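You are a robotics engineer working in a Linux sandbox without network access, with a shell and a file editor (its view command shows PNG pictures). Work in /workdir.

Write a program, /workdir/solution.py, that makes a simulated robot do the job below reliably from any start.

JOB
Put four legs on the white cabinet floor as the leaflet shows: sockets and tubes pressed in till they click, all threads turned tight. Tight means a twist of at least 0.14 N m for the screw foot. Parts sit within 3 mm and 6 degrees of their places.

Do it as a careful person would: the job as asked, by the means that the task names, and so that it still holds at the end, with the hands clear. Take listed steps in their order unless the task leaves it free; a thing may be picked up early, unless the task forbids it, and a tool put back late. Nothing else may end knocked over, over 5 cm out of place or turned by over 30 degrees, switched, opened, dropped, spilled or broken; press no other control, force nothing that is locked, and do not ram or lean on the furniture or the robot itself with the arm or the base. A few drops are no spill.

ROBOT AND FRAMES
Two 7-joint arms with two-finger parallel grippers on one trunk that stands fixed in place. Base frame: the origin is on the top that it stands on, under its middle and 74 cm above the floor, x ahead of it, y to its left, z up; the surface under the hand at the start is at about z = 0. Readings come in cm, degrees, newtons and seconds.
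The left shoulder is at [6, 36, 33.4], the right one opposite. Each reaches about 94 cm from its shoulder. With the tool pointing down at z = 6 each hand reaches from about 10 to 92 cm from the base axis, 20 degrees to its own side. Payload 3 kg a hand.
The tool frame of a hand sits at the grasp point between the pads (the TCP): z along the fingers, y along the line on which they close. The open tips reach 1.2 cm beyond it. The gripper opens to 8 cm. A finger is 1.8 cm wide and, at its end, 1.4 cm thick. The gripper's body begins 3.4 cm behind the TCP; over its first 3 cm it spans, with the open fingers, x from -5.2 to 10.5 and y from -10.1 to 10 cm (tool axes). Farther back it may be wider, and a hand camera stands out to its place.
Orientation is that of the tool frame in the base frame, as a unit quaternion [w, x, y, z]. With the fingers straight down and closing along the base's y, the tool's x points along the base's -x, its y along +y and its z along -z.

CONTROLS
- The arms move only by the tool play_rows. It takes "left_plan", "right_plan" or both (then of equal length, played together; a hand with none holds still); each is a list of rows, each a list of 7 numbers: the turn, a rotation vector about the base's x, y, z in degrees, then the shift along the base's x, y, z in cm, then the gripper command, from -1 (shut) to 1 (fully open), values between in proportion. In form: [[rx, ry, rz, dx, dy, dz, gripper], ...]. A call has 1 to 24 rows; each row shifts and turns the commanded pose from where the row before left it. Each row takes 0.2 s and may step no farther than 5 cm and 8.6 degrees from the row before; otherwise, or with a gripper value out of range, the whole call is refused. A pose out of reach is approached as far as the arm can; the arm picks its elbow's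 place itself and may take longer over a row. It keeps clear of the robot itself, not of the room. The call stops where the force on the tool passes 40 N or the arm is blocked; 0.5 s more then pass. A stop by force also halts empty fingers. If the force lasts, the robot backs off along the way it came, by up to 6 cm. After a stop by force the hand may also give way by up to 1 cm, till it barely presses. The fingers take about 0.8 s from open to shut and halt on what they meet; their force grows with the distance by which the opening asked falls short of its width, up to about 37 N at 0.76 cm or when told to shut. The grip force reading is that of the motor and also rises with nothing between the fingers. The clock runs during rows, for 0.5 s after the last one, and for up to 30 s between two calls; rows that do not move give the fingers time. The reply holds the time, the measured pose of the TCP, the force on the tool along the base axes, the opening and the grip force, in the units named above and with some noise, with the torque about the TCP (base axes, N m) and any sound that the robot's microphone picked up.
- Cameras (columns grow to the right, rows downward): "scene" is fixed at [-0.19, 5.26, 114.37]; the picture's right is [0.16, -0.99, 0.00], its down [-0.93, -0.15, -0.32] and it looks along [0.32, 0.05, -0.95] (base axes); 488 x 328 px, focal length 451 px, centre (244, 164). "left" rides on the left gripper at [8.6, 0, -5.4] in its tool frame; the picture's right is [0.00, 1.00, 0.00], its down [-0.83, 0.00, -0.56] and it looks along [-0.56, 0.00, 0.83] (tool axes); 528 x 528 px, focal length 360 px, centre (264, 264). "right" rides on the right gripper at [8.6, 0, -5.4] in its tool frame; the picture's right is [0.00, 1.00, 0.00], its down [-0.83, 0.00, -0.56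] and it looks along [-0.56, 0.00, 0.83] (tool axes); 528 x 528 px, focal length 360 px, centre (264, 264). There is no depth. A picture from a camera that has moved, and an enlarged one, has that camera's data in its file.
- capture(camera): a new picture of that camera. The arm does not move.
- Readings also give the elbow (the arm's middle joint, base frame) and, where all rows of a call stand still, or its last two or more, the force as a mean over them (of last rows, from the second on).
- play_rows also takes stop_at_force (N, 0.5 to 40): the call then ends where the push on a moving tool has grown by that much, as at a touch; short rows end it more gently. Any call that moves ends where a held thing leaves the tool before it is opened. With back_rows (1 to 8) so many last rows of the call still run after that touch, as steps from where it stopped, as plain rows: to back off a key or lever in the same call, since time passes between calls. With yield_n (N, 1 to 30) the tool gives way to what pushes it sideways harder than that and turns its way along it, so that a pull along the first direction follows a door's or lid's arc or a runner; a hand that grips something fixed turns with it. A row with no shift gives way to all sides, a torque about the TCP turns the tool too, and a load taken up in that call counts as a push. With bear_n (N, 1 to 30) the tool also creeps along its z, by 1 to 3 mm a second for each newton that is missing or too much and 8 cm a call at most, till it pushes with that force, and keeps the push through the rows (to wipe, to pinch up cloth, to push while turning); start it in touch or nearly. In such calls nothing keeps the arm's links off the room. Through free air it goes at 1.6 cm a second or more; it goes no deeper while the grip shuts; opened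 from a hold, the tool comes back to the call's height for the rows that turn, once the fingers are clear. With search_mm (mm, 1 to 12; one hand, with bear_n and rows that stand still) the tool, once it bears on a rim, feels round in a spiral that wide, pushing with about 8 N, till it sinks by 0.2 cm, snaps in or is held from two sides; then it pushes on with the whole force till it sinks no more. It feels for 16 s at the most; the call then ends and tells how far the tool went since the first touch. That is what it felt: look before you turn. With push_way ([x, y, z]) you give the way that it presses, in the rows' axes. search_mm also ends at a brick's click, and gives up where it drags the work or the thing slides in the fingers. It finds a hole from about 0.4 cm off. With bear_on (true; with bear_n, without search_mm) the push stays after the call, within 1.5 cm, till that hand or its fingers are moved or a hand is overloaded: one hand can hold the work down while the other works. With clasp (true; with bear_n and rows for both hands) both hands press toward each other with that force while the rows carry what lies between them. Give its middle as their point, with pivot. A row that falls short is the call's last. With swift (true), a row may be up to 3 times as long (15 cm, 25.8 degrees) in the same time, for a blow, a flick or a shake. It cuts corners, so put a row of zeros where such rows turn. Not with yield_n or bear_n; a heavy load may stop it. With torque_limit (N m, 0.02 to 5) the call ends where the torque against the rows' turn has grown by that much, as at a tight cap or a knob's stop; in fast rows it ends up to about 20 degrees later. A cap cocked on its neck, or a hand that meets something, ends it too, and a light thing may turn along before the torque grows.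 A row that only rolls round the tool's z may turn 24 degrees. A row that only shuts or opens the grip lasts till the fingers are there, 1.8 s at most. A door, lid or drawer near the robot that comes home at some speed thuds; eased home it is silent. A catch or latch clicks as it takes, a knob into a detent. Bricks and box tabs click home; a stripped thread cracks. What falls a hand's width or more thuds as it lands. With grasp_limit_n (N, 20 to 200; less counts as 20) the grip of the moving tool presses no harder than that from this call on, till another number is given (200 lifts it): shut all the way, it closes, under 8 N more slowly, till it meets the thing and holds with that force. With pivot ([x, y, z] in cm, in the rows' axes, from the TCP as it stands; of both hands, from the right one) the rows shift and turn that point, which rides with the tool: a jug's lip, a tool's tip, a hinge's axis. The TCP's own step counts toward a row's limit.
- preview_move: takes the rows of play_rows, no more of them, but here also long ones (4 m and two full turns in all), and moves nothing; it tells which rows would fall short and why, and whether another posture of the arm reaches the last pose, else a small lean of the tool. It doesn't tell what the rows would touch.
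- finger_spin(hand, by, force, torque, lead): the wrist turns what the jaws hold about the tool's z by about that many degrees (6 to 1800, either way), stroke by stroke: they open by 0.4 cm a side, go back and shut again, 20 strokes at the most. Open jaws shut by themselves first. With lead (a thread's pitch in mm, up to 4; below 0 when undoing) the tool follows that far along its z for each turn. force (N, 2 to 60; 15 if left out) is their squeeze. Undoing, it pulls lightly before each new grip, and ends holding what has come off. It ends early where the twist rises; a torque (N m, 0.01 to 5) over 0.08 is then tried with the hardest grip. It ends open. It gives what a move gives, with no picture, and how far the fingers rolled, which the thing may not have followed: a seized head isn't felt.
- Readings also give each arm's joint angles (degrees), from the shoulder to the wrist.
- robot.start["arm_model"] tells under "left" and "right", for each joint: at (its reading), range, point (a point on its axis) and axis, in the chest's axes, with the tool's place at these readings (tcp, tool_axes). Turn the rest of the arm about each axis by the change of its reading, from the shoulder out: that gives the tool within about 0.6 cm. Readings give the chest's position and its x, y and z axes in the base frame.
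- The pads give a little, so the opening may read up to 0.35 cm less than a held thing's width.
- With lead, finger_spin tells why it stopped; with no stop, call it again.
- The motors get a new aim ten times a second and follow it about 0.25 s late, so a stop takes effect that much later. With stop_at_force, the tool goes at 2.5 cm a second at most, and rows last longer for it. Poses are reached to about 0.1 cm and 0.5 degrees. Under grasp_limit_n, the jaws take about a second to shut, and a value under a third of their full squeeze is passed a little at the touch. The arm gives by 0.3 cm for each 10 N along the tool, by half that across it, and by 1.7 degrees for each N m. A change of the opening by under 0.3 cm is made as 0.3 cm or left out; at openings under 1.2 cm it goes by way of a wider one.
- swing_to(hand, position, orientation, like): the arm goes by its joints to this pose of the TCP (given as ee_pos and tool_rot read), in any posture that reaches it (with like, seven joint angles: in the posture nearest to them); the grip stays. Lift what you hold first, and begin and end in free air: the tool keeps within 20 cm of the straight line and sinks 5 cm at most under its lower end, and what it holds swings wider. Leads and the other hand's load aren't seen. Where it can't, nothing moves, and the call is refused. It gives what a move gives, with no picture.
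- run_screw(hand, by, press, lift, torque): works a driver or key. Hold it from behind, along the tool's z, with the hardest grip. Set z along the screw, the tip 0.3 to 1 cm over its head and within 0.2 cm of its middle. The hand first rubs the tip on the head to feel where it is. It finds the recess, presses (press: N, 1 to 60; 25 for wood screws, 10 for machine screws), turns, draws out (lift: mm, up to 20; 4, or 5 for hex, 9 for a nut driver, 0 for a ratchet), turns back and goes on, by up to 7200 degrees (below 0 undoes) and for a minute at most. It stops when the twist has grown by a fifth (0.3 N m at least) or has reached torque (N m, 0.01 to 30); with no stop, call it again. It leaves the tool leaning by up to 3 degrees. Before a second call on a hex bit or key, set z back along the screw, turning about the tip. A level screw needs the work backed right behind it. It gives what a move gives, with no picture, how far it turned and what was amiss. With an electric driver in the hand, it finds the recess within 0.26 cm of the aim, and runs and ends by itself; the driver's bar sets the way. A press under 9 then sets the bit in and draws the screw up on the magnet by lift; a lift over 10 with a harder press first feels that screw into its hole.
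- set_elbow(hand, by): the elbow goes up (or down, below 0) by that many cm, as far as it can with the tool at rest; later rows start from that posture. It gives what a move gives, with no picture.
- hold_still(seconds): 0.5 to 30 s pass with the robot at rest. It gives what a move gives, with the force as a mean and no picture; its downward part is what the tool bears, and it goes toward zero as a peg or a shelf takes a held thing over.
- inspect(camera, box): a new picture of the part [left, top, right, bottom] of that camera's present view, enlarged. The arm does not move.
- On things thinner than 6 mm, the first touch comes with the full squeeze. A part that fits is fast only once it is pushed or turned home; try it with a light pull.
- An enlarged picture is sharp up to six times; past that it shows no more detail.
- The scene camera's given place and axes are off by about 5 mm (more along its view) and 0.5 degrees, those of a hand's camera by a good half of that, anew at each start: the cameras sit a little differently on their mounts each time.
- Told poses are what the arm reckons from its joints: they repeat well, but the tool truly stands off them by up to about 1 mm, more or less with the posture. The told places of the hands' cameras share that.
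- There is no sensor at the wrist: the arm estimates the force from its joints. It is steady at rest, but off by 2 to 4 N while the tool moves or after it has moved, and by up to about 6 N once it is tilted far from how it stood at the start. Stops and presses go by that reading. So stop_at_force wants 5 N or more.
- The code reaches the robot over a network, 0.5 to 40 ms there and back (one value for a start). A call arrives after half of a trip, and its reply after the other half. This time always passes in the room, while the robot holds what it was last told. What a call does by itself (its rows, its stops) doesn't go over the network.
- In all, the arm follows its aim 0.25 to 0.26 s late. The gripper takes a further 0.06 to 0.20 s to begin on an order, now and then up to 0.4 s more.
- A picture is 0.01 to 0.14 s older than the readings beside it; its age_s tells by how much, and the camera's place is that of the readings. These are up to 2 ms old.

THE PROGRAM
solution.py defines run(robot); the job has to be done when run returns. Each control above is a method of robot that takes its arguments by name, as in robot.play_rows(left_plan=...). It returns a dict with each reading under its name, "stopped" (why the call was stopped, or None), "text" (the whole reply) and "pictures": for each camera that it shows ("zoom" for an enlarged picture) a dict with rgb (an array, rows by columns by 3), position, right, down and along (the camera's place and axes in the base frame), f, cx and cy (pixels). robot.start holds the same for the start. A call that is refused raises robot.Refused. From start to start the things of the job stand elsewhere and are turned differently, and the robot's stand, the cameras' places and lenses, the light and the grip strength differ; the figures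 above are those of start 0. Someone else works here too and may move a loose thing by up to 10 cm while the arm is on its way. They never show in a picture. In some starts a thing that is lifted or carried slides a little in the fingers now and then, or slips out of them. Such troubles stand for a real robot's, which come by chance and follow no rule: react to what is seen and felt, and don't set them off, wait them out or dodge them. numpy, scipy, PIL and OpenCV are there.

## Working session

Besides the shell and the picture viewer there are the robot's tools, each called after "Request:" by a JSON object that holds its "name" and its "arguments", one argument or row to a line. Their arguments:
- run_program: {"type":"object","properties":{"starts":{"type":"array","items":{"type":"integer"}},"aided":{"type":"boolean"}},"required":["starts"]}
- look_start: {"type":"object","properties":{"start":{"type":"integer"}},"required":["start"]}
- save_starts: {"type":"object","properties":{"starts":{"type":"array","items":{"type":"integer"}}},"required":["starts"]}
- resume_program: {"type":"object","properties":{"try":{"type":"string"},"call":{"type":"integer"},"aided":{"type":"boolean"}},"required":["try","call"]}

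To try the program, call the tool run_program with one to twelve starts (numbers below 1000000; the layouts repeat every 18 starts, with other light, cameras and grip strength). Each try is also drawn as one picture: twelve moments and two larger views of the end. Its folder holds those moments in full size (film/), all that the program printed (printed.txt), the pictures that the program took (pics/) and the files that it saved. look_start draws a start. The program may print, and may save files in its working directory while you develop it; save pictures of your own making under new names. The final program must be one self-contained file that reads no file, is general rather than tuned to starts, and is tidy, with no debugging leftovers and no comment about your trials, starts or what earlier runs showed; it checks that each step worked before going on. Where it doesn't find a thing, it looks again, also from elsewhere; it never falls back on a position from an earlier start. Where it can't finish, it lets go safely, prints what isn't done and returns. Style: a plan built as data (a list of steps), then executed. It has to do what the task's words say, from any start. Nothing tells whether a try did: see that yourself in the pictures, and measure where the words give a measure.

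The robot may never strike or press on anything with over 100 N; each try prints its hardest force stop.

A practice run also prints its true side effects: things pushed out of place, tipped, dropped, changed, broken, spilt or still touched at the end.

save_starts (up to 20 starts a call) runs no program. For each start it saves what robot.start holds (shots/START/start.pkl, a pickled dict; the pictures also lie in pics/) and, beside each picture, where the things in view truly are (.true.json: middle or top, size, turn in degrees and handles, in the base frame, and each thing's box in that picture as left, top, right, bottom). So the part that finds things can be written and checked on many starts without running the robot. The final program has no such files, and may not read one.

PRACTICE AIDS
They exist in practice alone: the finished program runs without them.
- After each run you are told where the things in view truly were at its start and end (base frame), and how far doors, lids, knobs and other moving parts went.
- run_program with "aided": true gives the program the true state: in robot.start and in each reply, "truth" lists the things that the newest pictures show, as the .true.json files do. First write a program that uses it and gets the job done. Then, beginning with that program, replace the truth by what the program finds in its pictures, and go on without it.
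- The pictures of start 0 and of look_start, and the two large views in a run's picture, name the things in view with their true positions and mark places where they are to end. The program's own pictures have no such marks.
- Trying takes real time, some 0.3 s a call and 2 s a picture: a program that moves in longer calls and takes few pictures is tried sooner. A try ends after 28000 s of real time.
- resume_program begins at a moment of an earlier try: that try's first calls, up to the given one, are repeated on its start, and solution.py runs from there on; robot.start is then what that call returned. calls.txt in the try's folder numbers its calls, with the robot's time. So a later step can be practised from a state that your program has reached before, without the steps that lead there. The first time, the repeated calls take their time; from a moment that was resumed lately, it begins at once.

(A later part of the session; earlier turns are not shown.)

```bash
cd /workdir && cat src/e*.py src/f*.py
```

```text
# --------------------------------------------------------------------------------------------
# Pictures
# --------------------------------------------------------------------------------------------

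class View:
    """A picture from a hand's camera, with what of the robot stood before it."""

    def __init__(self, picture, arm, other):
        axes = np.array([picture[name] for name in ('right', 'down', 'along')], float).T
        self.arm, self.tool = arm, arm.tool
        self.told = pose(picture['position'], Rotation.from_matrix(axes).as_matrix())
        self.focal, self.centre = picture['f'], np.array([picture['cx'], picture['cy']]) - 0.5
        self.rgb = np.asarray(picture['rgb'], np.float32)
        self.fingers = [solid.moved(arm.tool) for solid in finger_solids(arm.opening)]
        own = [values[Chain.LIMB] for values in arm.bulk(arm.joints)]
        self.links = [np.concatenate(pair) for pair in zip(own, other.bulk(other.joints))]
        self.bases = arm.base + other.base + CAMERA_POST
        self.colours = self.rating = self.filling = self.telling = None

    @property
    def pose(self):
        return self.told @ self.arm.camera_error

    @property
    def eye(self):
        return self.pose[:3, 3]

    def project(self, points):
        camera = self.pose
        local = (points - camera[:3, 3]) @ camera[:3, :3]
        return self.centre + self.focal * local[..., :2] / np.maximum(local[..., 2:], 0.5)

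    def rays(self, pixels):
        local = np.concatenate([(pixels - self.centre) / self.focal, np.ones_like(pixels[..., :1])], -1)
        return local @ self.pose[:3, :3].T

    def spots(self, height, step):
        """Where the rays through every so many pixels meet a level plane."""
        rows, columns = (np.arange((step - 1) / 2, size, step) for size in self.rgb.shape[:2])
        rays = self.rays(np.stack(np.meshgrid(columns, rows), -1))
        return self.eye + rays * (height - self.eye[2]) / np.minimum(rays[..., 2:], -1e-3)

    def shows(self, point, border=0):
        """Whether a point lies in the picture, with nothing of the robot before it."""
        pixel = self.project(point)
        return (np.all((pixel > border) & (pixel < self.rgb.shape[1::-1] - np.array(border)))
                and not self.blocked(point[None])[0])

    def blocked(self, points, solids=()):
        """Whether the robot or one of some solids stands before each point."""
        centres, radii = self.links
        along = unit(points - self.eye) @ (centres - self.eye).T
        in_line = np.sum((centres - self.eye) ** 2, 1) - along ** 2 < radii ** 2
        nearer = (along > 0) & (along < np.linalg.norm(points - self.eye, axis=1)[:, None])
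        return (in_line & nearer).any(1) | hidden(points, self.eye, [*self.fingers, *self.bases, *solids])

    def rate_pixels(self, floor, bench=TABLE, leaflet=()):
        """Rate each pixel: 1 on a part, -1 on what parts lie on, 0 where there is no telling.

        The parts are grey or black. Bench, board and holders are warm or green, though less
        so where sunlight bleaches them. On the white floor, a part is what is dark.
        """
        self.colours = cv2.GaussianBlur(self.rgb / self.arm.white, (0, 0), 0.7)
        smooth = cv2.GaussianBlur(self.colours, (0, 0), 0.8)
        light = smooth.mean(2)
        red, green, blue = np.log(smooth + 0.045).transpose(2, 0, 1)
        warmth = red - blue + np.maximum(green - (red + blue) / 2, 0)
        rating = ((np.interp(light, [0.2, 0.55, 0.85, 1.1], [0.2, 0.11, 0, -0.04]) - warmth)
                  / np.interp(light, [0.2, 0.85], [0.1, 0.05]))
        level = (self.spots(FLOOR_HEIGHT, 1) - floor[:3, 3]) @ floor[:3, :2]
        on_floor = (np.abs(level) < FLOOR.half[:2]).all(2)
        rating[on_floor] = (0.68 - light[on_floor]) / 0.18
        spots = self.spots(0, 4)
        points = spots.reshape(-1, 3)
        unclear = (bench.distance(points) > 0.01) | self.blocked(points, leaflet)
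        unclear = cv2.dilate(unclear.reshape(spots.shape[:2]).astype(np.float32), np.ones((3, 3)))
        self.telling = 1 - cv2.resize(unclear, rating.shape[::-1])
        self.rating = np.clip(rating, -1, 1).astype(np.float32) * self.telling
        # Light from the ground tints a part's hollows, so dark gaps in a part count as filled.
        gap = np.ones((int(1.5 * self.focal / self.eye[2]) * 2 + 1,) * 2)
        closed = cv2.morphologyEx(cv2.medianBlur(self.rating, 3), cv2.MORPH_CLOSE, gap)
        self.filling = np.where((light < 0.33) & (red - green < 0.12), closed * self.telling, self.rating)


def hidden(points, eye, solids):
    """Whether one of some solids stands between each point and an eye."""
    result = np.zeros(len(points), bool)
    if len(points):
        middle = points.mean(0)
        way, offsets = eye - middle, np.array([solid.pose[:3, 3] for solid in solids]) - middle
        aside = offsets - np.clip(offsets @ way / (way @ way), 0, 1)[:, None] * way
        gaps = np.linalg.norm(aside, axis=1) - np.linalg.norm([solid.half for solid in solids], axis=1)
        for index in np.flatnonzero(gaps < np.linalg.norm(points - middle, axis=1).max()):
            result |= solids[index].blocks(points, eye)
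    return result


def sample(image, pixels, outside=0.0):
    """The values of an image between its pixels."""
    flat = pixels.reshape(-1, 2).astype(np.float32)
    grid = np.resize(flat, (len(flat) // 1024 + 1, 1024, 2))
    values = cv2.remap(image, grid, None, cv2.INTER_LINEAR, borderValue=(outside,) * 4)
    return values.reshape(-1, *image.shape[2:])[:len(flat)].reshape(pixels.shape[:-1] + image.shape[2:])


def level_grid(xs, ys, height, spacing):
    return np.stack(np.meshgrid(np.arange(*xs, spacing), np.arange(*ys, spacing), [height],
                                indexing='ij'), -1)[:, :, 0]


# --------------------------------------------------------------------------------------------
# Finding the floor, and how the cameras sit on the hands
# --------------------------------------------------------------------------------------------

def find_floor(view):
    """The floor's pose from the pattern of dark holes in a white face, or None."""
    grid = level_grid(view.eye[0] + np.array([-40, 40]), view.eye[1] + np.array([-40, 40]), FLOOR_HEIGHT, 0.2)
    flat = sample(view.rgb[..., 2].copy(), view.project(grid))
    around = cv2.morphologyEx(flat, cv2.MORPH_CLOSE, np.ones((9, 9)))
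    dark = (flat < 0.6 * around) & (around > 0.5 * np.percentile(flat, 90))
    _, _, stats, middles = cv2.connectedComponentsWithStats(dark.astype(np.uint8))
    round_enough = (stats[:, 2:4].max(1) <= 7) & (stats[:, 4] >= 7)
    spots = grid[0, 0] + 0.2 * np.pad(middles[round_enough, ::-1], ((0, 0), (0, 1)))
    best, most = None, 5
    for first, second in zip(*np.nonzero(np.abs(cdist(spots, spots) - 23) < 0.7)):
        rotation = frame_from(np.cross(spots[second] - spots[first], UP), spots[second] - spots[first])
        for hole in HOLES[HOLES[:, 1] < 0] if rotation[0, 0] > 0 else ():
            floor = pose(spots[first] - rotation @ hole, rotation)
            count = np.sum(cdist(place_points(floor, HOLES), spots).min(1) < 0.6)
            if count > most:
                best, most = floor, count
    return best


def find_holes(view, floor, reach):
    """Those holes that a view shows plainly near where they are expected, and their pixels."""
    patch = level_grid(*[(-0.7 - reach, 0.71 + reach)] * 2, 0, 0.05)
    holes, pixels = [], []
    for hole in HOLES:
        grid = place_points(floor, hole + patch)
        flat = sample(view.rgb[..., 2].copy(), view.project(grid))
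        white = np.percentile(flat, 65) + 1
        darkness = np.clip((0.8 - flat / white) / 0.3, 0, 1)
        _, labels, stats, _ = cv2.connectedComponentsWithStats((darkness > 0).astype(np.uint8))
        for label, (left, top, width, height, area) in enumerate(stats):
            inside = 0 < left < len(flat) - width and 0 < top < len(flat) - height
            plain = 0.7 < area * 0.05 ** 2 / (np.pi * HOLE_RADIUS ** 2) < 1.9 and abs(width - height) < 4
            if label and inside and plain and white > 60:
                weights = darkness * (labels == label)
                holes.append(hole)
                pixels.append(view.project(np.tensordot(weights, grid, 2) / weights.sum()))
                break
    return np.reshape(holes, (-1, 3)), np.reshape(pixels, (-1, 2))


def calibrate(views, floor):
    """Fit the floor's pose and the cameras' errors to the holes; give the pose and the misfit."""
    arms = list(dict.fromkeys(view.arm for view in views))
    doubt = np.tile([0.3] * 3 + [np.radians(0.35)] * 3, len(arms))

    def misfit(values):
        for arm, six in zip(arms, values[3:].reshape(-1, 6)):
            arm.camera_error = nudge(six)
        fitted = floor @ nudge(np.array([*values[:2], 0, 0, 0, values[2]]))
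        return fitted, np.concatenate([(view.project(place_points(fitted, holes)) - pixels).ravel()
                                       for view, (holes, pixels) in zip(views, seen)])

    for reach in (0.9, 0.4):
        seen = [find_holes(view, floor, reach) for view in views]
        result = least_squares(lambda values: np.append(misfit(values)[1] / 0.6, values[3:] / doubt),
                               np.zeros(3 + len(doubt)), loss='soft_l1')
        floor, errors = misfit(result.x)
    return floor, errors


def white_of(views, floor):
    """The colour that the floor's face has in some views."""
    points = place_points(floor, level_grid((-12, 12.1), (-15, 15.1), 0, 3).reshape(-1, 3))
    colours = np.concatenate([sample(view.rgb, view.project(points))[~view.blocked(points)]
                              for view in views])
    return np.median(colours[colours.min(1) > 0], axis=0)


# --------------------------------------------------------------------------------------------
# Finding the leaflet and the edges of the bench
# --------------------------------------------------------------------------------------------

def find_leaflet(views, floor):
    """The leaflet's solids, from where the border of its near side stands out brightest."""
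    sheet = LEAFLET.solids[0]
    foot = np.array([(0, y, -1) for y in np.linspace(-0.9, 0.9, 10)])
    ends = np.array([(0, y, z) for y in (-1, 1) for z in np.linspace(-0.9, 0, 6)])
    border = place_points(sheet.pose, np.concatenate([foot, ends]) * sheet.half)
    outward = np.concatenate([np.tile(-X, (len(foot), 1)), ends * Y])
    blues = [np.where(view.telling > 0.5, np.log(view.colours[..., 2] + 0.05), np.nan) for view in views]
    best = floor @ pose((BOARD.high[0] + 16, 0, -FLOOR_HEIGHT))
    for step, counts in ((1.5, (5, 16, 8)), (0.4, (4, 4, 4))):
        x, y, yaw = (grid.ravel() for grid in np.meshgrid(*[np.arange(-n, n + 1) * step for n in counts]))
        tried = best @ pose(np.stack([x, y, 0 * x], 1), turn(UP, 2 * yaw))
        score = 0
        for view, blue in zip(views, blues):
            inside, outside = (sample(blue, view.project(place_points(tried, border + way * outward)), np.nan)
                               for way in (-step, step))
            score = score + np.nansum(np.clip(inside - outside, -0.5, 1), axis=1)
        best = tried[np.argmax(score)]
    return [solid.moved(best) for solid in LEAFLET.solids]


def find_bench(views, floor):
    """The bench top: it ends where, beyond the board, its warm colour gives way to the room's."""
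    grid = level_grid((-80, 80), (-80, 80), -FLOOR_HEIGHT, 0.5)
    pixels = [view.project(place_points(floor, grid)) for view in views]
    rating = sum(sample(view.rating, where) for view, where in zip(views, pixels))
    telling = sum(sample(view.telling, where) for view, where in zip(views, pixels))
    places, spans = grid[:, 0, 0], []
    for axis in (0, 1):
        along = np.abs(places) < BOARD.half[1 - axis] + 8
        total, count = (np.compress(along, values, 1 - axis).sum(1 - axis) for values in (rating, telling))
        rise = np.convolve(total / (count + 10), np.repeat([1, 0, -1], [5, 1, 5]), 'same')
        spans.append([places[np.argmin(np.where(places < BOARD.low[axis] - 3, rise, 0))],
                      places[np.argmax(np.where(places > BOARD.high[axis] + 3, rise, 0))]])
    return box(*spans, (-50, -FLOOR_HEIGHT)).moved(floor)


# --------------------------------------------------------------------------------------------
# Finding the parts
# --------------------------------------------------------------------------------------------

VOXEL = 0.5
LOOSE_DOUBT = np.array([1.0, 1.0, 1.0, 0.25, 0.25, 0.25])   # cm and radians


def visible_edges(kind, eye):
    """Points on the edges that an eye can see, each with its edge's direction and its outside."""
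    found = []
    for points, normals in kind.edges:
        facing = np.sum((eye - points) * normals, axis=2)
        for level, way in ((-1, 1), (0, -1))[:len(points)]:
            end_on = way * (eye[2] - points[level, 0, 2]) > 0
            seen = end_on | (facing[level] > 0) & (len(points) > 1)
            ring, out = points[level, seen], normals[level, seen]
            found.append((ring, np.cross(UP, out), out + way * UP))
        for first in np.flatnonzero(facing[0] * np.roll(facing[0], -1) < 0) if len(points) > 2 else ():
            pair = [first, (first + 1) % facing.shape[1]]
            shares = np.abs(facing[0, pair[::-1]]) / np.abs(facing[0, pair]).sum()
            line, out = shares @ points[1:-1, pair], shares @ normals[1:-1, pair]
            found.append((line, np.tile(UP, (len(line), 1)), out))
    points, along, outside = (np.concatenate(column) for column in zip(*found))
    seen = ~hidden(points, eye, kind.solids + kind.ribs)
    if kind.bore and eye[2] > (top := kind.mouths[0][1]):
        at_top = points + (eye - points) * (top - points[:, 2:]) / (eye[2] - points[:, 2:])
        seen |= np.linalg.norm([points[:, :2], at_top[:, :2]], axis=2).max(0) < kind.bore + 0.01
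    return points[seen], along[seen], outside[seen]


class Outline:
    """The edges of a part as one view should show them."""

    def __init__(self, part, view, occluders):
        self.view = view
        eye = (view.eye - part.middle) @ part.pose[:3, :3]
        points, along, outside = visible_edges(part.kind, eye)
        across = unit(np.cross(along, points - eye))
        across *= np.sign(np.sum(across * outside, 1, keepdims=True))
        placed = place_points(part.pose, points)
        pixels = view.project(placed)
        seen = (np.all((pixels > 3) & (pixels < np.array(view.rgb.shape[1::-1]) - 4), axis=1)
                & ~view.blocked(placed, occluders))
        self.points, self.across = points[seen], across[seen]
        self.lengths = EDGE_SPACING * np.linalg.norm(np.cross(along, unit(points - eye)), axis=1)[seen]
        beyond = eye + 2 * (self.points + 0.15 * self.across - eye)
        self.outer = ~hidden(beyond, eye, part.kind.solids)
        self.scale = view.focal / np.linalg.norm(eye)       # pixels to a cm

    def match(self, where, reach):
        """Seek each edge across its direction.

        The answer holds the normal of the plane through the eye and the edge that was found,
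        how plain that edge is, how far off it lies, and whether it parts a part from ground.
        """
        view, points = self.view, place_points(where, self.points)
        across = self.across @ where[:3, :3].T
        pixels = view.project(points)
        ways = unit(view.project(points + 0.05 * across) - pixels)
        pixel = max(1.0, self.scale / 25)
        count = int(np.ceil(2 * max(reach * self.scale / pixel, 1.5))) + 1
        offsets = pixel / 2 * np.arange(-count - 3, count + 4)
        lines = pixels[:, None] + offsets[:, None] * ways[:, None]
        colours, rating = sample(view.colours, lines), sample(view.rating, lines)
        contrast = (np.linalg.norm(colours[:, 4:-2] - colours[:, 2:-4], axis=2)
                    / np.sqrt(colours[:, 3:-3].mean(2) + 0.03))
        parting = np.clip((rating[:, :-6] - rating[:, 6:]) / 2, 0, 1) * self.outer[:, None]
        strength = (np.minimum(contrast, 0.3) + 0.3 * contrast) * (0.3 + parting) + 0.08 * parting
        offsets = offsets[3:-3]
        peaks = (strength[:, 1:-1] >= strength[:, :-2]) & (strength[:, 1:-1] > strength[:, 2:])
        liked = peaks * strength[:, 1:-1] * np.exp(-(offsets[1:-1] / offsets[-1]) ** 2)
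        best, rows = np.argmax(liked, axis=1) + 1, np.arange(len(points))
        before, top, after = (strength[rows, best + step] for step in (-1, 0, 1))
        found = offsets[best] + pixel / 4 * np.clip((after - before) / (2 * top - before - after + 1e-6), -1, 1)
        edge = pixels + found[:, None] * ways
        planes = unit(np.cross(view.rays(edge), view.rays(edge + ways[:, ::-1] * [1, -1])))
        plain = np.clip(top / 0.1 - 0.15, 0, 1) * peaks[rows, best - 1] * np.where(self.outer, 1, 0.5)
        return planes, plain, found / self.scale, parting[rows, best]


def fit(part, views, occluders, doubt=LOOSE_DOUBT, axes=np.eye(3), reaches=(0.8, 0.4, 0.2),
        by_colour=1.0):
    """The pose that lays a part's edges on those in the views, and how well it does (0 to 1).

    The doubt tells how far the present pose may be off, along and about the given axes. A round
    part keeps its turn about its own axis. The colour of the ground counts by the given share.
    """
    fitted, change = Part(part.kind, part.pose), np.zeros(6)
    occluders = [solid for solid in occluders if solid.distance(part.middle) < 14]
    for reach in reaches:
        outlines = [Outline(fitted, view, occluders) for view in views]
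        outlines = [outline for outline in outlines if len(outline.points) > 10]
        if not outlines:
            return part.pose, 0.0
        for _ in range(3):
            spin = np.append(np.zeros(3), 1000 * part.kind.round * fitted.pose[:3, 2] @ axes)
            rows, gaps = [np.diag(1 / doubt), [spin]], [change / doubt, [0]]
            for outline in outlines:
                planes, plain, off, _ = outline.match(fitted.pose, reach)
                points = place_points(fitted.pose, outline.points)
                noise = np.hypot(1 / outline.scale, 0.04)
                weights = np.sqrt(plain / 4 / (1 + (off / max(noise, reach / 3)) ** 2)) / noise
                levers = np.cross(points - fitted.middle, planes)
                rows.append(weights[:, None] * np.concatenate([planes @ axes, levers @ axes], 1))
                gaps.append(weights * np.sum(planes * (points - outline.view.eye), 1))
            step = -np.linalg.lstsq(np.concatenate(rows), np.concatenate(gaps))[0]
            change += step
            turned = Rotation.from_rotvec(axes @ step[3:]).as_matrix() @ fitted.pose[:3, :3]
            fitted.pose = pose(fitted.middle + axes @ step[:3], turned)
    return fitted.pose, agreement(fitted.pose, outlines, by_colour)


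def agreement(where, outlines, by_colour):
    """The share of a part's outer edge that the views bear out, with a bonus for inner edges."""
    support = total = 0
    for outline in outlines:
        _, plain, off, parting = outline.match(where, 0.2)
        pixels = outline.view.project(place_points(where, outline.points - 0.3 * outline.across))
        telling, inside = (sample(image, pixels) * by_colour
                           for image in (outline.view.telling, outline.view.filling))
        found = plain * np.exp(-(off / np.hypot(1.3 / outline.scale, 0.08)) ** 2)
        weights = outline.scale * outline.lengths * (1 - 0.7 * outline.outer * (by_colour - telling))
        outer = found * (1 - 0.6 * telling * (1 - parting)) + np.minimum(inside, 0) / 2
        support += weights @ np.where(outline.outer, outer, found - 0.06)
        total += weights @ outline.outer
    return support / (total + 30)


def unrest(part, furniture):
    """How far a part is from lying on something: afloat, or sunk into the bench or the board."""
    points = place_points(part.pose, part.kind.points)
    bulk = place_points(part.pose, np.concatenate([solid.rims(1.0) for solid in part.kind.solids[:2]]))
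    return max(clearance([TABLE, *furniture], points).min(), -clearance([TABLE, *furniture[:2]], bulk).min())


def grounded(part):
    """A part's pose, put right down on the bench or the board if it all but lies there.

    On the board the holders may bear it up a little, as they do with an upright part.
    """
    lowest = place_points(part.pose, part.kind.points)[:, 2].min()
    for level, doubt in ((0, 0.7), (BOARD_HEIGHT, 0.25 if tilt_of(part.pose) > 10 else 0)):
        if abs(lowest - level) < doubt:
            return shifted(part.pose, (level - lowest) * UP)
    return part.pose


def resting_rotations(kind, tilt):
    """The ways in which a part may be turned while it lies at some tilt, flat or propped up."""
    yaws = turn(UP, np.arange(0.0, 360, 15))
    if tilt % 180 == 0:
        return yaws[:1 if kind.round else 12] @ turn(X, tilt)
    spins = [0.0] if kind.round or tilt > 45 else [0.0, 60.0, 120.0]
    return (yaws[:, None] @ turn(X, tilt) @ turn(UP, spins)).reshape(-1, 3, 3)


def footprint(kind, rotation):
    """Voxels that a part fills, as many beside it that it leaves free, and its middle's height."""
    solids = [solid.moved(pose(rotation=rotation)) for solid in kind.solids]
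    lowest = (kind.points @ rotation[2]).min()
    steps = np.array(list(itertools.product(range(-11, 12), range(-11, 12), range(1, 17))))
    gaps = clearance(solids, steps * VOXEL + lowest * UP, reach=2).reshape(23, 23, 16)
    nearest, level = gaps.min(2).ravel(), gaps.argmin(2).ravel()
    columns = steps.reshape(-1, 16, 3)[np.arange(len(level)), level]
    filled = steps[np.abs(gaps.ravel() + 0.1) < 0.22]
    free = columns[np.abs(nearest - 0.75) < 0.25]
    return [rows[np.linspace(0, len(rows) - 1, 48).astype(int)] for rows in (filled, free)], -lowest


@functools.cache
def footprints(kind):
    """For each way of resting: its tilt, rotation, voxels, and the height of the part's middle."""
    rows = [(tilt, rotation, *footprint(kind, rotation))
            for tilt in kind.rests for rotation in resting_rotations(kind, tilt)]
    return [np.array(column) for column in zip(*rows)]


def carve(views, grid):
    """How surely each voxel is filled (-1 to 1): what two views look past is empty."""
    lowest = np.ones((2,) + grid.shape[:-1], np.float32)
    count = np.zeros(grid.shape[:-1], np.float32)
    for view in views:
        pixels = view.project(grid)
        telling = sample(view.telling, pixels)
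        rating = sample(view.filling, pixels) + 1 - telling
        lowest = np.minimum(lowest, [rating, np.maximum(rating, lowest[0])])
        count += telling
    surely = np.where(count > 2.5, lowest.mean(0), lowest[0])
    return np.minimum(surely, np.clip(count - 0.9, -0.3, 1))


def guesses(views, kinds, xs, ys):
    """Rough poses of parts that would fill what the views leave uncarved, the likeliest first."""
    rim = 11 * VOXEL
    plan = level_grid(xs + np.array([-rim, rim]), ys + np.array([-rim, rim]), 0, VOXEL).astype(np.float32)
    grid = plan[:, :, None] + (np.arange(24)[:, None] * VOXEL * UP).astype(np.float32)
    filled = carve(views, grid)
    solid_enough = cv2.blur(filled, (3, 3))[..., 2:14].max(2) > 0.3
    seeds = np.argwhere(solid_enough[11:-11, 11:-11]) + 11
    levels = np.round(np.array([0, BOARD_HEIGHT, FLOOR_HEIGHT]) / VOXEL).astype(int)
    seeds = np.array([(*seed, level) for seed in seeds for level in levels], int).reshape(-1, 3)
    strides = np.array(filled.strides) // filled.itemsize
    places, found = grid[tuple(seeds.T)], []
    for kind in kinds if len(seeds) else ():
        tilts, rotations, voxels, heights = footprints(kind)
        scores = np.array([filled.ravel()[(seeds @ strides)[:, None, None] + shape @ strides].mean(2)
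                           @ [0.6, -0.4] for shape in voxels])
        while (best := scores.max()) > 0.35:
            near = np.linalg.norm((places - places[np.argmax(scores.max(0))])[:, :2], axis=1) < 3
            for tilt in np.repeat(kind.rests, 2):
                shape, seed = np.unravel_index(np.argmax(scores * np.outer(tilts == tilt, near)), scores.shape)
                if tilts[shape] == tilt and near[seed] and scores[shape, seed] > best - 0.35:
                    where = pose(places[seed] + heights[shape] * UP, rotations[shape])
                    found.append((scores[shape, seed], Part(kind, where)))
                scores[np.ix_((tilts == tilt) & alike(kind, rotations, rotations[shape]), near)] = 0
            scores[:, near] = 0
    return [part for score, part in found if not any(
        rival > score + 0.35 and np.linalg.norm(other.middle - part.middle) < 3.5 for rival, other in found)]


def alike(kind, rotations, other, within=33):
    """Whether a part looks much the same when turned in these ways as in another."""
    long_side = angle_between(rotations[..., 0], other[:, 0])
    return ((angle_between(rotations[..., 2], other[:, 2]) < within)
            & (kind.round | (np.minimum(long_side, 180 - long_side) < within)))


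def overlap(part, other):
    """Whether two parts claim the same room, other than by standing one in the other."""
    apart = np.abs(part.middle - other.middle)
    if apart.max() > 10 or other.fitted and apart[:2].max() < 0.7 and apart[2] > 3:
        return False
    cores = [place_points(one.pose, one.kind.points * 0.6) for one in (part, other)]
    return min(clearance(other.solids(), cores[0]).min(), clearance(part.solids(), cores[1]).min()) < 0


def find_parts(views, kinds, xs, ys, furniture, known=(), expected=()):
    """The parts that the views show within a rectangle, apart from some that are known."""
    occluders = furniture + [solid for part in known for solid in part.solids()]

    def refine(part, **options):
        showing = sorted((view for view in views if view.shows(part.middle)),
                         key=lambda view: np.linalg.norm(view.eye - part.middle))
        part.pose, quality = fit(part, showing[:4], occluders, **options)
        part.quality = quality - 0.3 * max(0, unrest(part, occluders) - 0.3)

    rough = [guess for guess in guesses(views, kinds, xs, ys) + [Part(part.kind, part.pose) for part in expected]
             if not any(np.linalg.norm(guess.middle - part.middle) < 2 for part in known)]
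    for part in rough:
        refine(part, reaches=(0.8,))
    rough = [part for part in rough if not any(
        other.quality > part.quality + 0.3 and np.linalg.norm(other.middle - part.middle) < 3 for other in rough)]
    for part in rough:
        refine(part, reaches=(0.5, 0.25))
    found = []
    for part in sorted(rough, key=lambda part: -part.quality):
        if part.quality > 0.25 and not any(overlap(part, other) for other in [*found, *known]):
            found.append(part)
    return found
```

```bash
cd /workdir && cat src/g*.py src/h*.py
```

```text
# --------------------------------------------------------------------------------------------
# Choosing how to take a part and how to put it down
# --------------------------------------------------------------------------------------------

STAND_OFF = 7.0     # the hand comes and goes along its fingers from this far
LIFT = 7.0
SHOVE = 7.0
LET_GO = 1.6        # how much wider than a part the fingers open to let it go
LEAST_ROOM, AMPLE_ROOM = 0.15, 0.8
SPINS = np.arange(0.0, 360, 15)


@dataclass
class Grasp:
    """One way for an arm to take a part."""
    arm: Arm
    part: Part
    tool: np.ndarray        # the tool's pose in the part's frame as the fingers shut
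    hold: np.ndarray        # the part's pose in the tool frame once they have shut
    width: float
    opening: float
    posture: np.ndarray     # the joints at the stand-off
    cost: float
    fitting: bool           # the part can go straight to its place; else it is laid down anew
    stroke: np.ndarray = None   # if the fingers are shut, the shift by which they shove the part


def backed_off(tools, distance):
    return shifted(tools, -distance * tools[..., :3, 2])


def hand_room(solids, tools, openings):
    """Room round the fingers at each tool pose; the palm is to keep further off than they."""
    room, openings = np.full(len(tools), AMPLE_ROOM), np.broadcast_to(openings, len(tools))
    if len(tools):
        room = clearance(solids, place_points(tools, finger_points(openings)), reach=2).min(-1)
    free = room > 0
    if free.any():
        palm = clearance(solids, place_points(tools[free], PALM), reach=3).min(-1)
        room[free] = np.minimum(room[free], palm / 1.5 - 0.2)
    return room


def slant_cost(directions):
    return (angle_between(directions, -UP) / 55) ** 2


def approach_cost(solids, tools, openings):
    """A cost for coming in to each tool pose at a slant or through a tight gap."""
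    openings, room = np.broadcast_to(openings, len(tools)), np.full(len(tools), AMPLE_ROOM)
    for back, spare in ((0, 0), (1.2, 0), (2.6, 0), (4.5, 0), (STAND_OFF, 0.7)):
        free = room > LEAST_ROOM
        gaps = hand_room(solids, backed_off(tools[free], back), openings[free])
        room[free] = np.minimum(room[free], gaps - spare)
    return np.where(room > LEAST_ROOM, 6 * (AMPLE_ROOM - room) ** 2 + slant_cost(tools[:, :3, 2]), np.inf)


def repeat_cost(space, tools):
    """A cost for tool poses that have been tried in vain before."""
    return sum(3 * (np.linalg.norm((tools - miss)[:, :3] * [4, 0, 4, 1], axis=(1, 2)) < 2.5)
               for miss in space.misses)


@functools.cache
def grips_on(kind):
    """Tool poses in a part's frame that put the pads on either side of its axis, or on its ends.

    With each come the hold that it gives, its width and cost, and a number that it shares
    with the grips that give the same hold. Where there is no room to reach well past the axis,
    the ends of the pads will do.
    """
    found = []
    for (width, x, z, cost), (short, extra), pitch in itertools.product(
            kind.grips, ((0, 0), (0.5, 1.5), (0.9, 5)), np.arange(-165.0, 181, 15)):
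        if short and not 40 < abs(pitch) < 140:
            continue
        rotations = tool_rotation(SPINS, pitch)
        tools = pose((x, 0, z) - (PAD_MIDDLE + short) * rotations[..., 2], rotations)
        first = len(found)
        for tool in tools[hand_room(kind.solids + kind.ribs, tools, width + 0.3) > 0.1]:
            found.append((tool, np.linalg.inv(tools[0] if kind.round else tool), width, cost + extra,
                          first if kind.round else len(found)))
    for (width, z, radius), roll in itertools.product(kind.pinches, (90.0, -90.0)):
        rotations = tool_rotation(SPINS, 0.0, roll)
        tools = pose(z * UP - (PAD_MIDDLE + radius) * rotations[..., 2], rotations)
        for tool in tools[hand_room(kind.solids + kind.ribs, tools, width + 0.3) > 0.1]:
            found.append((tool, np.linalg.inv(tool), width, 3, len(found)))
    return [np.array(column) for column in zip(*found)]


def spun_level(part):
    """A round part's pose, turned about its own axis till its y lies level."""
    axis = part.pose[:3, 2]
    return pose(part.middle, frame_from(axis, X if abs(axis[2]) > 0.98 else UP)[:, [1, 2, 0]])


def homes(space, kind, leg):
    """The poses in which a part sits right in a leg."""
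    return space.floor @ pose(leg + kind.seat * UP, turn(UP, SPINS if kind.round else [0.0, 180.0]))


def open_spots(space, arm, part):
    """A few level spots with room round them, well in from the bench's edges, and their costs."""
    board = space.furniture[1]
    spots = level_grid((15, 80), (-70, 70), -3, 3).reshape(-1, 3)
    from_edge, inland = board.distance(spots), -space.bench.distance(spots - 20 * UP)
    spots[:, 2] = np.where(from_edge < 0, BOARD_HEIGHT, 0)
    others = [solid for solid in space.obstacles(but=part) if solid not in (TABLE, board)]
    room = clearance(others, spots + UP, reach=12)
    reach = np.linalg.norm((spots - arm.chain.shoulder)[:, :2], axis=1)
    costs = (np.abs(reach - 52) / 15 + (12 - room) / 4 + np.maximum(0, 8 - from_edge) / 8
             + np.linalg.norm(spots - part.middle, axis=1) / 80 + space.random.random(len(spots)) / 3)
    costs[(np.abs(from_edge) < 4.5) | (room < 5.5) | (inland < 10)] = np.inf
    chosen = []
    while len(chosen) < 3 and np.isfinite(costs.min()):
        chosen.append((spots[np.argmin(costs)], costs.min()))
        costs[np.linalg.norm(spots - chosen[-1][0], axis=1) < 8] = np.inf
    return chosen


def resting_places(space, arm, part):
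    """Poses for laying a part down in the open, and their costs.

    It is best laid as nearly upright as may be, with room for a hand beyond its top.
    """
    kind, poses, costs = part.kind, [], []
    for (spot, cost), tilt in itertools.product(open_spots(space, arm, part), kind.rests[:-1]):
        for yaw, way in itertools.product(SPINS[::2], (1, -1) if tilt else (1,)):
            rotation = turn(UP, yaw) @ turn(Y if kind.round else X, way * tilt)
            poses.append(pose(spot - (kind.points @ rotation[2]).min() * UP, rotation))
            costs.append(cost + tilt / 30)
    poses = np.reshape(poses, (-1, 4, 4))
    beyond = poses[:, :3, 3] + 14 * (poses[:, :3, 2] + UP)
    return poses, costs + (12 - clearance(space.obstacles(but=part), beyond, reach=12)) / 4


def plan_release(space, arm, part, hold, width, targets, costs=0.0):
    """The best way to bring a held part down onto one of some poses and to draw back from it.

    The answer is the cost, that pose, and the joints for waiting above it; or None.
    """
    tools = targets @ np.linalg.inv(hold)
    steep = tools[:, 2, 2] < 0.1
    costs = np.broadcast_to(costs, len(tools))[steep]
    targets, tools, solids = targets[steep], tools[steep], space.obstacles(but=part)
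    costs = costs + approach_cost(solids, tools, width + LET_GO)
    above = shifted(tools, (part.kind.entry + 3.5) * UP)
    free = np.isfinite(costs)
    free[free] = hand_room(solids, above[free], width) > 1
    found = space.best_posture(arm, above[free], costs[free], [tools[free], backed_off(tools[free], STAND_OFF)])
    return found and (found[0], targets[free][found[1]], found[2][0])


def release_estimate(kind, holds, targets, costs):
    """For each hold, about what it costs to put the part down with the palm above the ground."""
    costs = np.broadcast_to(costs, len(targets))
    order = np.argsort(costs)
    order = order[np.unique(np.round(targets[order, 2, :3], 2) + 0.0, axis=0, return_index=True)[1]]
    tools = pose(rotation=targets[order, None, :3, :3]) @ np.linalg.inv(holds)
    ground = (targets[order, 2, :3] @ kind.points.T).min(1)
    heights = (tools[..., 2, :3] @ PALM[::2].T).min(-1) + tools[..., 2, 3] - ground[:, None]
    return np.where((heights > 0.5) & (tools[..., 2, 2] < 0.1),
                    slant_cost(tools[..., :3, 2]) + costs[order, None], np.inf).min(0, initial=np.inf)


def plan_grasp(space, arm, part, targets, target_costs=0.0, skews=(0,), fitting=True):
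    """The best grasp by which an arm can take a part and bring it to one of some poses, or None.

    A skewed grasp meets a lying tube askew and lets the fingers turn it square as they shut.
    For fitting, the fingers have to be clear of the end that goes in.
    """
    if part.kind.round:
        part.pose = spun_level(part)
    grips, holds, widths, costs, rows = grips_on(part.kind)
    onward = release_estimate(part.kind, holds, targets, target_costs)
    usable = np.isfinite(onward) & (grips[:, :3, 2] @ part.pose[2, :3] < -0.2)
    if fitting:
        usable &= (widths == part.kind.grips[0][0]) & (costs < 5)
    which, skew, spare = (grid.ravel() for grid in np.meshgrid(np.flatnonzero(usable), skews, [2.2, 1.0]))
    tools = part.pose @ grips[which]
    tools[:, :3, :3] = turn(UP, skew) @ tools[:, :3, :3]
    openings = np.minimum((widths[which] + 1.8 * np.abs(np.sin(np.radians(skew)))) / np.cos(np.radians(skew)) + spare, 8)
    total = costs[which] + onward[which] + np.abs(skew) / 10 + approach_cost(space.obstacles(), tools, openings)
    total += repeat_cost(space, tools)
    free = np.isfinite(total)
    lifted = hand_room(space.obstacles(but=part), shifted(tools[free], LIFT / 2 * UP), widths[which[free]])
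    total[free] += np.where(lifted > 0.3, 0, np.inf)
    best, tried = None, 0
    while tried < (4 if best else 24) and np.isfinite(total).any():
        tried += 1
        free = np.argsort(total)[:min(120, np.isfinite(total).sum())]
        found = space.best_posture(arm, backed_off(tools[free], STAND_OFF), total[free],
                                   [tools[free], shifted(tools[free], LIFT * UP)])
        if not found:
            total[free] = np.inf
            continue
        index = free[found[1]]
        grip = which[index]
        total[rows[which] == rows[grip]] = np.inf
        release = plan_release(space, arm, part, holds[grip], widths[grip], targets, target_costs)
        cost = found[0] - onward[grip] + release[0] if release else np.inf
        if cost < (best.cost if best else np.inf):
            best = Grasp(arm, part, np.linalg.inv(part.pose) @ tools[index], holds[grip],
                         widths[grip], openings[index], found[2][0], cost, fitting)
    return best


def ways_into_the_open(space, part):
    """Level directions in which a part can slide to more room, their costs, and the ground's z."""
    points = place_points(part.pose, np.concatenate(
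        [part.kind.points * [1, 1, share] for share in (1, 0.3, -0.3)]))
    ground, ways = points[:, 2].min(), turn(UP, SPINS) @ X
    others = [solid for solid in space.obstacles(but=part) if solid.high[2] > ground + 0.5]
    strokes = ways * np.linspace(0, SHOVE, 8)[:, None, None]
    gaps = clearance(others, points + strokes[:, :, None]).min(2)
    ends = part.middle + strokes[[0, -1]]
    before, after = clearance(others, ends, reach=5) + clearance(others, ends + 10 * UP, reach=14)
    rolls_off = np.maximum(0, 5 + space.bench.distance(part.middle + 25 * ways - 20 * UP))
    good = (gaps.min(0) > np.minimum(gaps[0], 0) - 0.15) & (after > before)
    return ways[good], (14 - after / 2 + rolls_off / 2)[good], ground


def plan_shove(space, arm, part):
    """The best way for an arm to push a part into the open with its fingers shut, or None."""
    ways, costs, ground = ways_into_the_open(space, part)
    if not len(ways):
        return None
    which, aside, height, yaw, pitch = (grid.ravel() for grid in np.meshgrid(
        np.argsort(costs)[:10], (-2.5, 0, 2.5), (1.7, 2.6, 3.4), SPINS[::2], (-20.0, 0, 25, 45, 60)))
    ways, tips = ways[which], finger_points(0.0)[::2]
    tools = pose(part.middle * [1, 1, 0] + aside[:, None] * np.cross(UP, ways) - 9 * ways
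                 + (ground + height)[:, None] * UP, tool_rotation(yaw, pitch))
    for _ in range(6):
        gaps = clearance(part.solids(), place_points(tools, tips)).min(1)
        tools = shifted(tools, (gaps[:, None] - 0.4) * ways)
    meets = clearance(part.solids(), place_points(shifted(tools, 2 * ways), tips)).min(1) < -0.35
    tools, strokes, total = tools[meets], SHOVE * ways[meets], (costs[which] + np.abs(aside) / 2)[meets]
    total = total + approach_cost(space.obstacles(), tools, 0.0) + repeat_cost(space, tools)
    for share in (0.15, 0.35, 0.65, 1):
        free = np.isfinite(total)
        total[free] += approach_cost(space.obstacles(but=part), shifted(tools, share * strokes)[free], 0.0) / 4
    free = np.argsort(total)[:min(400, np.isfinite(total).sum())]
    tools, strokes, ends = tools[free], strokes[free], shifted(tools, strokes)[free]
    found = space.best_posture(arm, backed_off(tools, STAND_OFF), total[free],
                               [tools, ends, backed_off(ends, STAND_OFF)])
    return found and Grasp(arm, part, np.linalg.inv(part.pose) @ tools[found[1]], None, 0.0, 0.0,
                           found[2][0], found[0], False, strokes[found[1]])


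# --------------------------------------------------------------------------------------------
# Looking
# --------------------------------------------------------------------------------------------

# Eyes and what they look at, from the middle of the floor, for the left half of the bench.
SURVEY = np.array([[(18, 10, 47), (20, 12, -3)], [(16, 28, 47), (20, 44, -3)],
                   [(22, 38, 47), (28, 48, -3)], [(0, 26, 42), (2, 34, -3)],
                   [(-10, 28, 47), (-14, 44, -3)], [(-10, 10, 47), (-14, 12, -3)]], float)
# Eyes near the floor with the hand rolled this way and that: they tell how a camera sits.
SIGHTINGS = [((-4, 0, 26), (60, 90, 120)), ((-4, 0, 26), (240, 270, 300)),
             ((-12, 8, 24), (0, 30, 150, 180, 210, 330))]
LOOKOUTS = np.array([(36, 10, 50), (40, -8, 52), (32, 26, 52), (54, 10, 52), (28, 0, 56)], float)
ROUND_ABOUT = np.concatenate([np.zeros((1, 3)), np.eye(3), -np.eye(3)])
CLOSE_RANGE = 24.0
SIDES = (turn(UP, np.arange(0.0, 360, 30))[:, None] @ turn(Y, [-52.0, -70.0]) @ X).reshape(-1, 3)
# Doubts of a load's pose, along and about its axis, the jaws' line and the line across both.
HELD_DOUBT = np.array([0.1, 0.1, 0.1, 0.04, 0.02, 0.012])
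SLID_DOUBT = np.array([0.4, 0.1, 0.4, 0.15, 0.08, 0.012])
STANDING_DOUBT = np.array([0.15, 0.15, 0.6, 0.04, 0.04, 0.04])
BORNE_OUT = 0.3             # the least quality of a fit that is trusted


def take_view(space, arm):
    arm.call('hold_still', seconds=0.5)
    view = View(arm.robot.capture(camera=arm.name)['pictures'][arm.name], arm, space.other(arm))
    if arm.white is not None:
        view.rate_pixels(space.floor, space.bench, space.leaflet)
    return view


def view_from(space, arm, eye, target, **options):
    """A list with a view from about some place; it is empty if the arm cannot reach there."""
    reached = space.aim_camera(arm, eye + 4 * ROUND_ABOUT, target, 1.5 * ROUND_ABOUT.any(1), **options)
    return [take_view(space, arm)] if reached else []


def sweep(space, arm, spread=0.0):
    """Views of the arm's half of the bench, each from up to some cm off its usual place."""
    views = []
    for eye, target in place_points(space.floor, SURVEY * [1, arm.chain.side, 1]):
        views += view_from(space, arm, eye + space.random.uniform(-spread, spread, 3), target)
    return views


def seek_floor(space, arm):
    for eye in LOOKOUTS:
        for view in view_from(space, arm, eye, eye * [1, 1, 0]):
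            floor = find_floor(view)
            if floor is not None:
                return floor
    raise Setback('the cabinet floor was not found')


def take_bearings(space):
    """Find the floor, the leaflet, the bench and the parts, and how the cameras sit."""
    left = space.arms[0]
    centres, radii = left.bulk(left.joints)
    space.screen = screen_at(max(left.chain.shoulder[1] + 20, (centres[:, 1] + radii).max() + 2))
    space.furniture = [box((12, 100), (-90, 90), (0, 28))]      # whatever may stand there
    for arm in space.arms:
        arm.move(shifted(arm.tool, max(0, 42 - arm.tool[2, 3]) * UP))
    space.floor = seek_floor(space, left)
    space.furniture = [box(xs, (-90, 90), (-9, top)).moved(space.floor)
                       for xs, top in (((-22, 70), 9), ((BOARD.high[0], 70), 25))]
    views, middle = [], space.floor[:3, 3]
    for arm in space.arms:
        views += sweep(space, arm)
        for eye, rolls in SIGHTINGS:
            eye = middle + np.multiply(eye, [1, arm.chain.side, 1])
            views += view_from(space, arm, eye, middle, rolls=np.array(rolls, float))
    space.floor, errors = calibrate(views, space.floor)
    if len(errors) < 60 or np.median(np.abs(errors)) > 1:
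        raise Setback('the holes of the cabinet floor were not seen well enough')
    for arm in space.arms:
        arm.white = white_of([view for view in views if view.arm is arm], space.floor)
    rate(views, space)
    space.leaflet = find_leaflet(views, space.floor)
    rate(views, space)
    space.bench = find_bench(views, space.floor)
    rate(views, space)
    space.screen = screen_at(space.bench.high[1] + 5.5)
    fixtures = [FLOOR, BOARD, *HOLDERS, *BRACKETS]
    space.furniture = [solid.moved(space.floor) for solid in fixtures] + space.leaflet
    note_parts(space, views)


def rate(views, space):
    for view in views:
        view.rate_pixels(space.floor, space.bench, space.leaflet)


def note_parts(space, views):
    """Replace what is known of the loose parts by what some views of the bench show."""
    fitted = [part for part in space.parts if part.fitted]
    xs, ys, _ = np.transpose([space.bench.low, space.bench.high])
    space.parts = fitted + find_parts(views, KINDS, xs, ys, space.furniture, fitted, space.loose())


def survey(space):
    """Look over the whole bench anew, and again from elsewhere while a part is missing."""
    for spread in (3, 7, 9):
        arms = sorted(space.arms, key=lambda arm: -np.abs(arm.joints - PARKED).max())
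        note_parts(space, [view for arm in arms for view in sweep(space, arm, spread)])
        if all(sum(part.kind is kind for part in space.parts) >= len(LEG_PLACES) for kind in KINDS):
            break


def look_closely(space, arm, part):
    """Two views of a part from different sides."""
    lines = part.middle + SIDES[:, None] * np.linspace(4, CLOSE_RANGE, 11)[:, None]
    costs = 3 * (3 - clearance(space.obstacles(but=part), lines, reach=3).min(1))
    views = []
    for _ in range(2):
        if not space.aim_camera(arm, lines[:, -1], part.middle, costs):
            raise Setback(f'the {part.kind.name} lies where it cannot be looked at')
        views.append(take_view(space, arm))
        costs = costs + np.maximum(0, 45 - angle_between(SIDES, views[-1].eye - part.middle)) / 4
    return views


def is_gone(space, part, view):
    """Whether a view shows bare ground where a part is thought to lie."""
    core = place_points(part.pose, part.kind.points / 2)
    filling = sample(view.filling, view.project(core)) * ~view.blocked(core, space.things(but=part))
    return filling.mean() < -0.5


def recognise(space, part, views):
    """Correct what is known of a part and its neighbours by close views.

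    The answer tells whether the part lies much as was thought.
    """
    near = [one for one in space.loose() if np.linalg.norm(one.middle - part.middle) < 17]
    for one in near:
        if is_gone(space, one, views[-1]):
            raise Setback(f'a {one.kind.name} no longer lies where it was seen')
    others = [one for one in space.parts if one is not part]
    found = find_parts(views, KINDS, *part.middle[:2, None] + [-3, 3], space.furniture, others, [part])
    seen = next((one for one in found if np.linalg.norm(one.middle - part.middle) < 4), None)
    if not seen or BORNE_OUT > fit(seen, views[-1:], space.things(but=part), reaches=(0.4, 0.2),
                                   by_colour=0.5)[1]:
        raise Setback(f'the {part.kind.name} was not recognised from close by')
    same = (seen.kind is part.kind and np.linalg.norm(seen.middle - part.middle) < 0.7
            and alike(part.kind, seen.pose[:3, :3], part.pose[:3, :3], within=12))
    if not same:
        part.kind, part.pose = seen.kind, seen.pose
    for one in near:
        where, quality = fit(one, views, space.things(but=one), reaches=(0.5, 0.3, 0.2))
        if one is part or quality > BORNE_OUT + 0.15:
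            one.pose, one.quality = where, quality
            one.pose = grounded(one)
    return same


def slid_poses(kind, where, axes):
    """Poses that a load may have slid or rolled to between the pads."""
    spins = [0.0] if kind.round else [0.0, 25, -25, 50, -50]
    for along, across, pivot, spin in itertools.product(*[(0, -0.9, 0.9)] * 2, (0.0, -14, 14), spins):
        yield pose(where[:3, 3] + axes @ [along, 0, across],
                   turn(axes[:, 1], pivot) @ where[:3, :3] @ turn(UP, spin))


def look_at_load(space, arm):
    """Correct the hold by a picture, for a part may have slid or turned between the pads.

    The answer tells by how much the part's ends stand off where they were thought to be.
    """
    view, part, occluders = take_view(space, arm), arm.load, space.things()
    arm.check_load()
    axes = arm.tool[:3, :3] @ frame_from(arm.gripped[:3, 2] * [1, 0, 1] + 1e-3 * X, Y)

    def best_fits(starts, doubt, reaches):
        fits = [fit(Part(part.kind, start), [view], occluders, doubt, axes, reaches, by_colour=0)
                for start in starts]
        return sorted(fits, key=lambda found: -found[1])

    starts = shifted(arm.tool @ arm.gripped, 0.18 * ROUND_ABOUT @ axes.T)
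    where, quality = best_fits(starts, HELD_DOUBT, (0.25, 0.2))[0]
    slid = False
    if quality < 0.9:
        rough = best_fits(slid_poses(part.kind, where, axes), SLID_DOUBT, (0.7,))
        rival = best_fits([start for start, _ in rough[:8]], SLID_DOUBT, (0.4, 0.2))[0]
        if slid := rival[1] > quality + 0.15:
            where, quality = rival
    if quality < BORNE_OUT:
        raise Setback(f'the {part.kind.name} was not recognised in the fingers')
    # The jaws centre what they hold, and short of a slide the grasp tells as much as the picture.
    shift, rotation = difference(arm.gripped, np.linalg.inv(arm.tool) @ where)
    share = 1 if slid else 0.6
    turned = Rotation.from_rotvec(share * rotation, degrees=True).as_matrix() @ arm.gripped[:3, :3]
    hold = pose(arm.gripped[:3, 3] + share * shift * [1, 0, 1], turned)
    moved = np.linalg.norm(place_points(hold - arm.hold, part.kind.points), axis=1).max()
    part.pose, arm.hold, arm.gripped = arm.tool @ hold, hold, hold if slid else arm.gripped
    return moved
```

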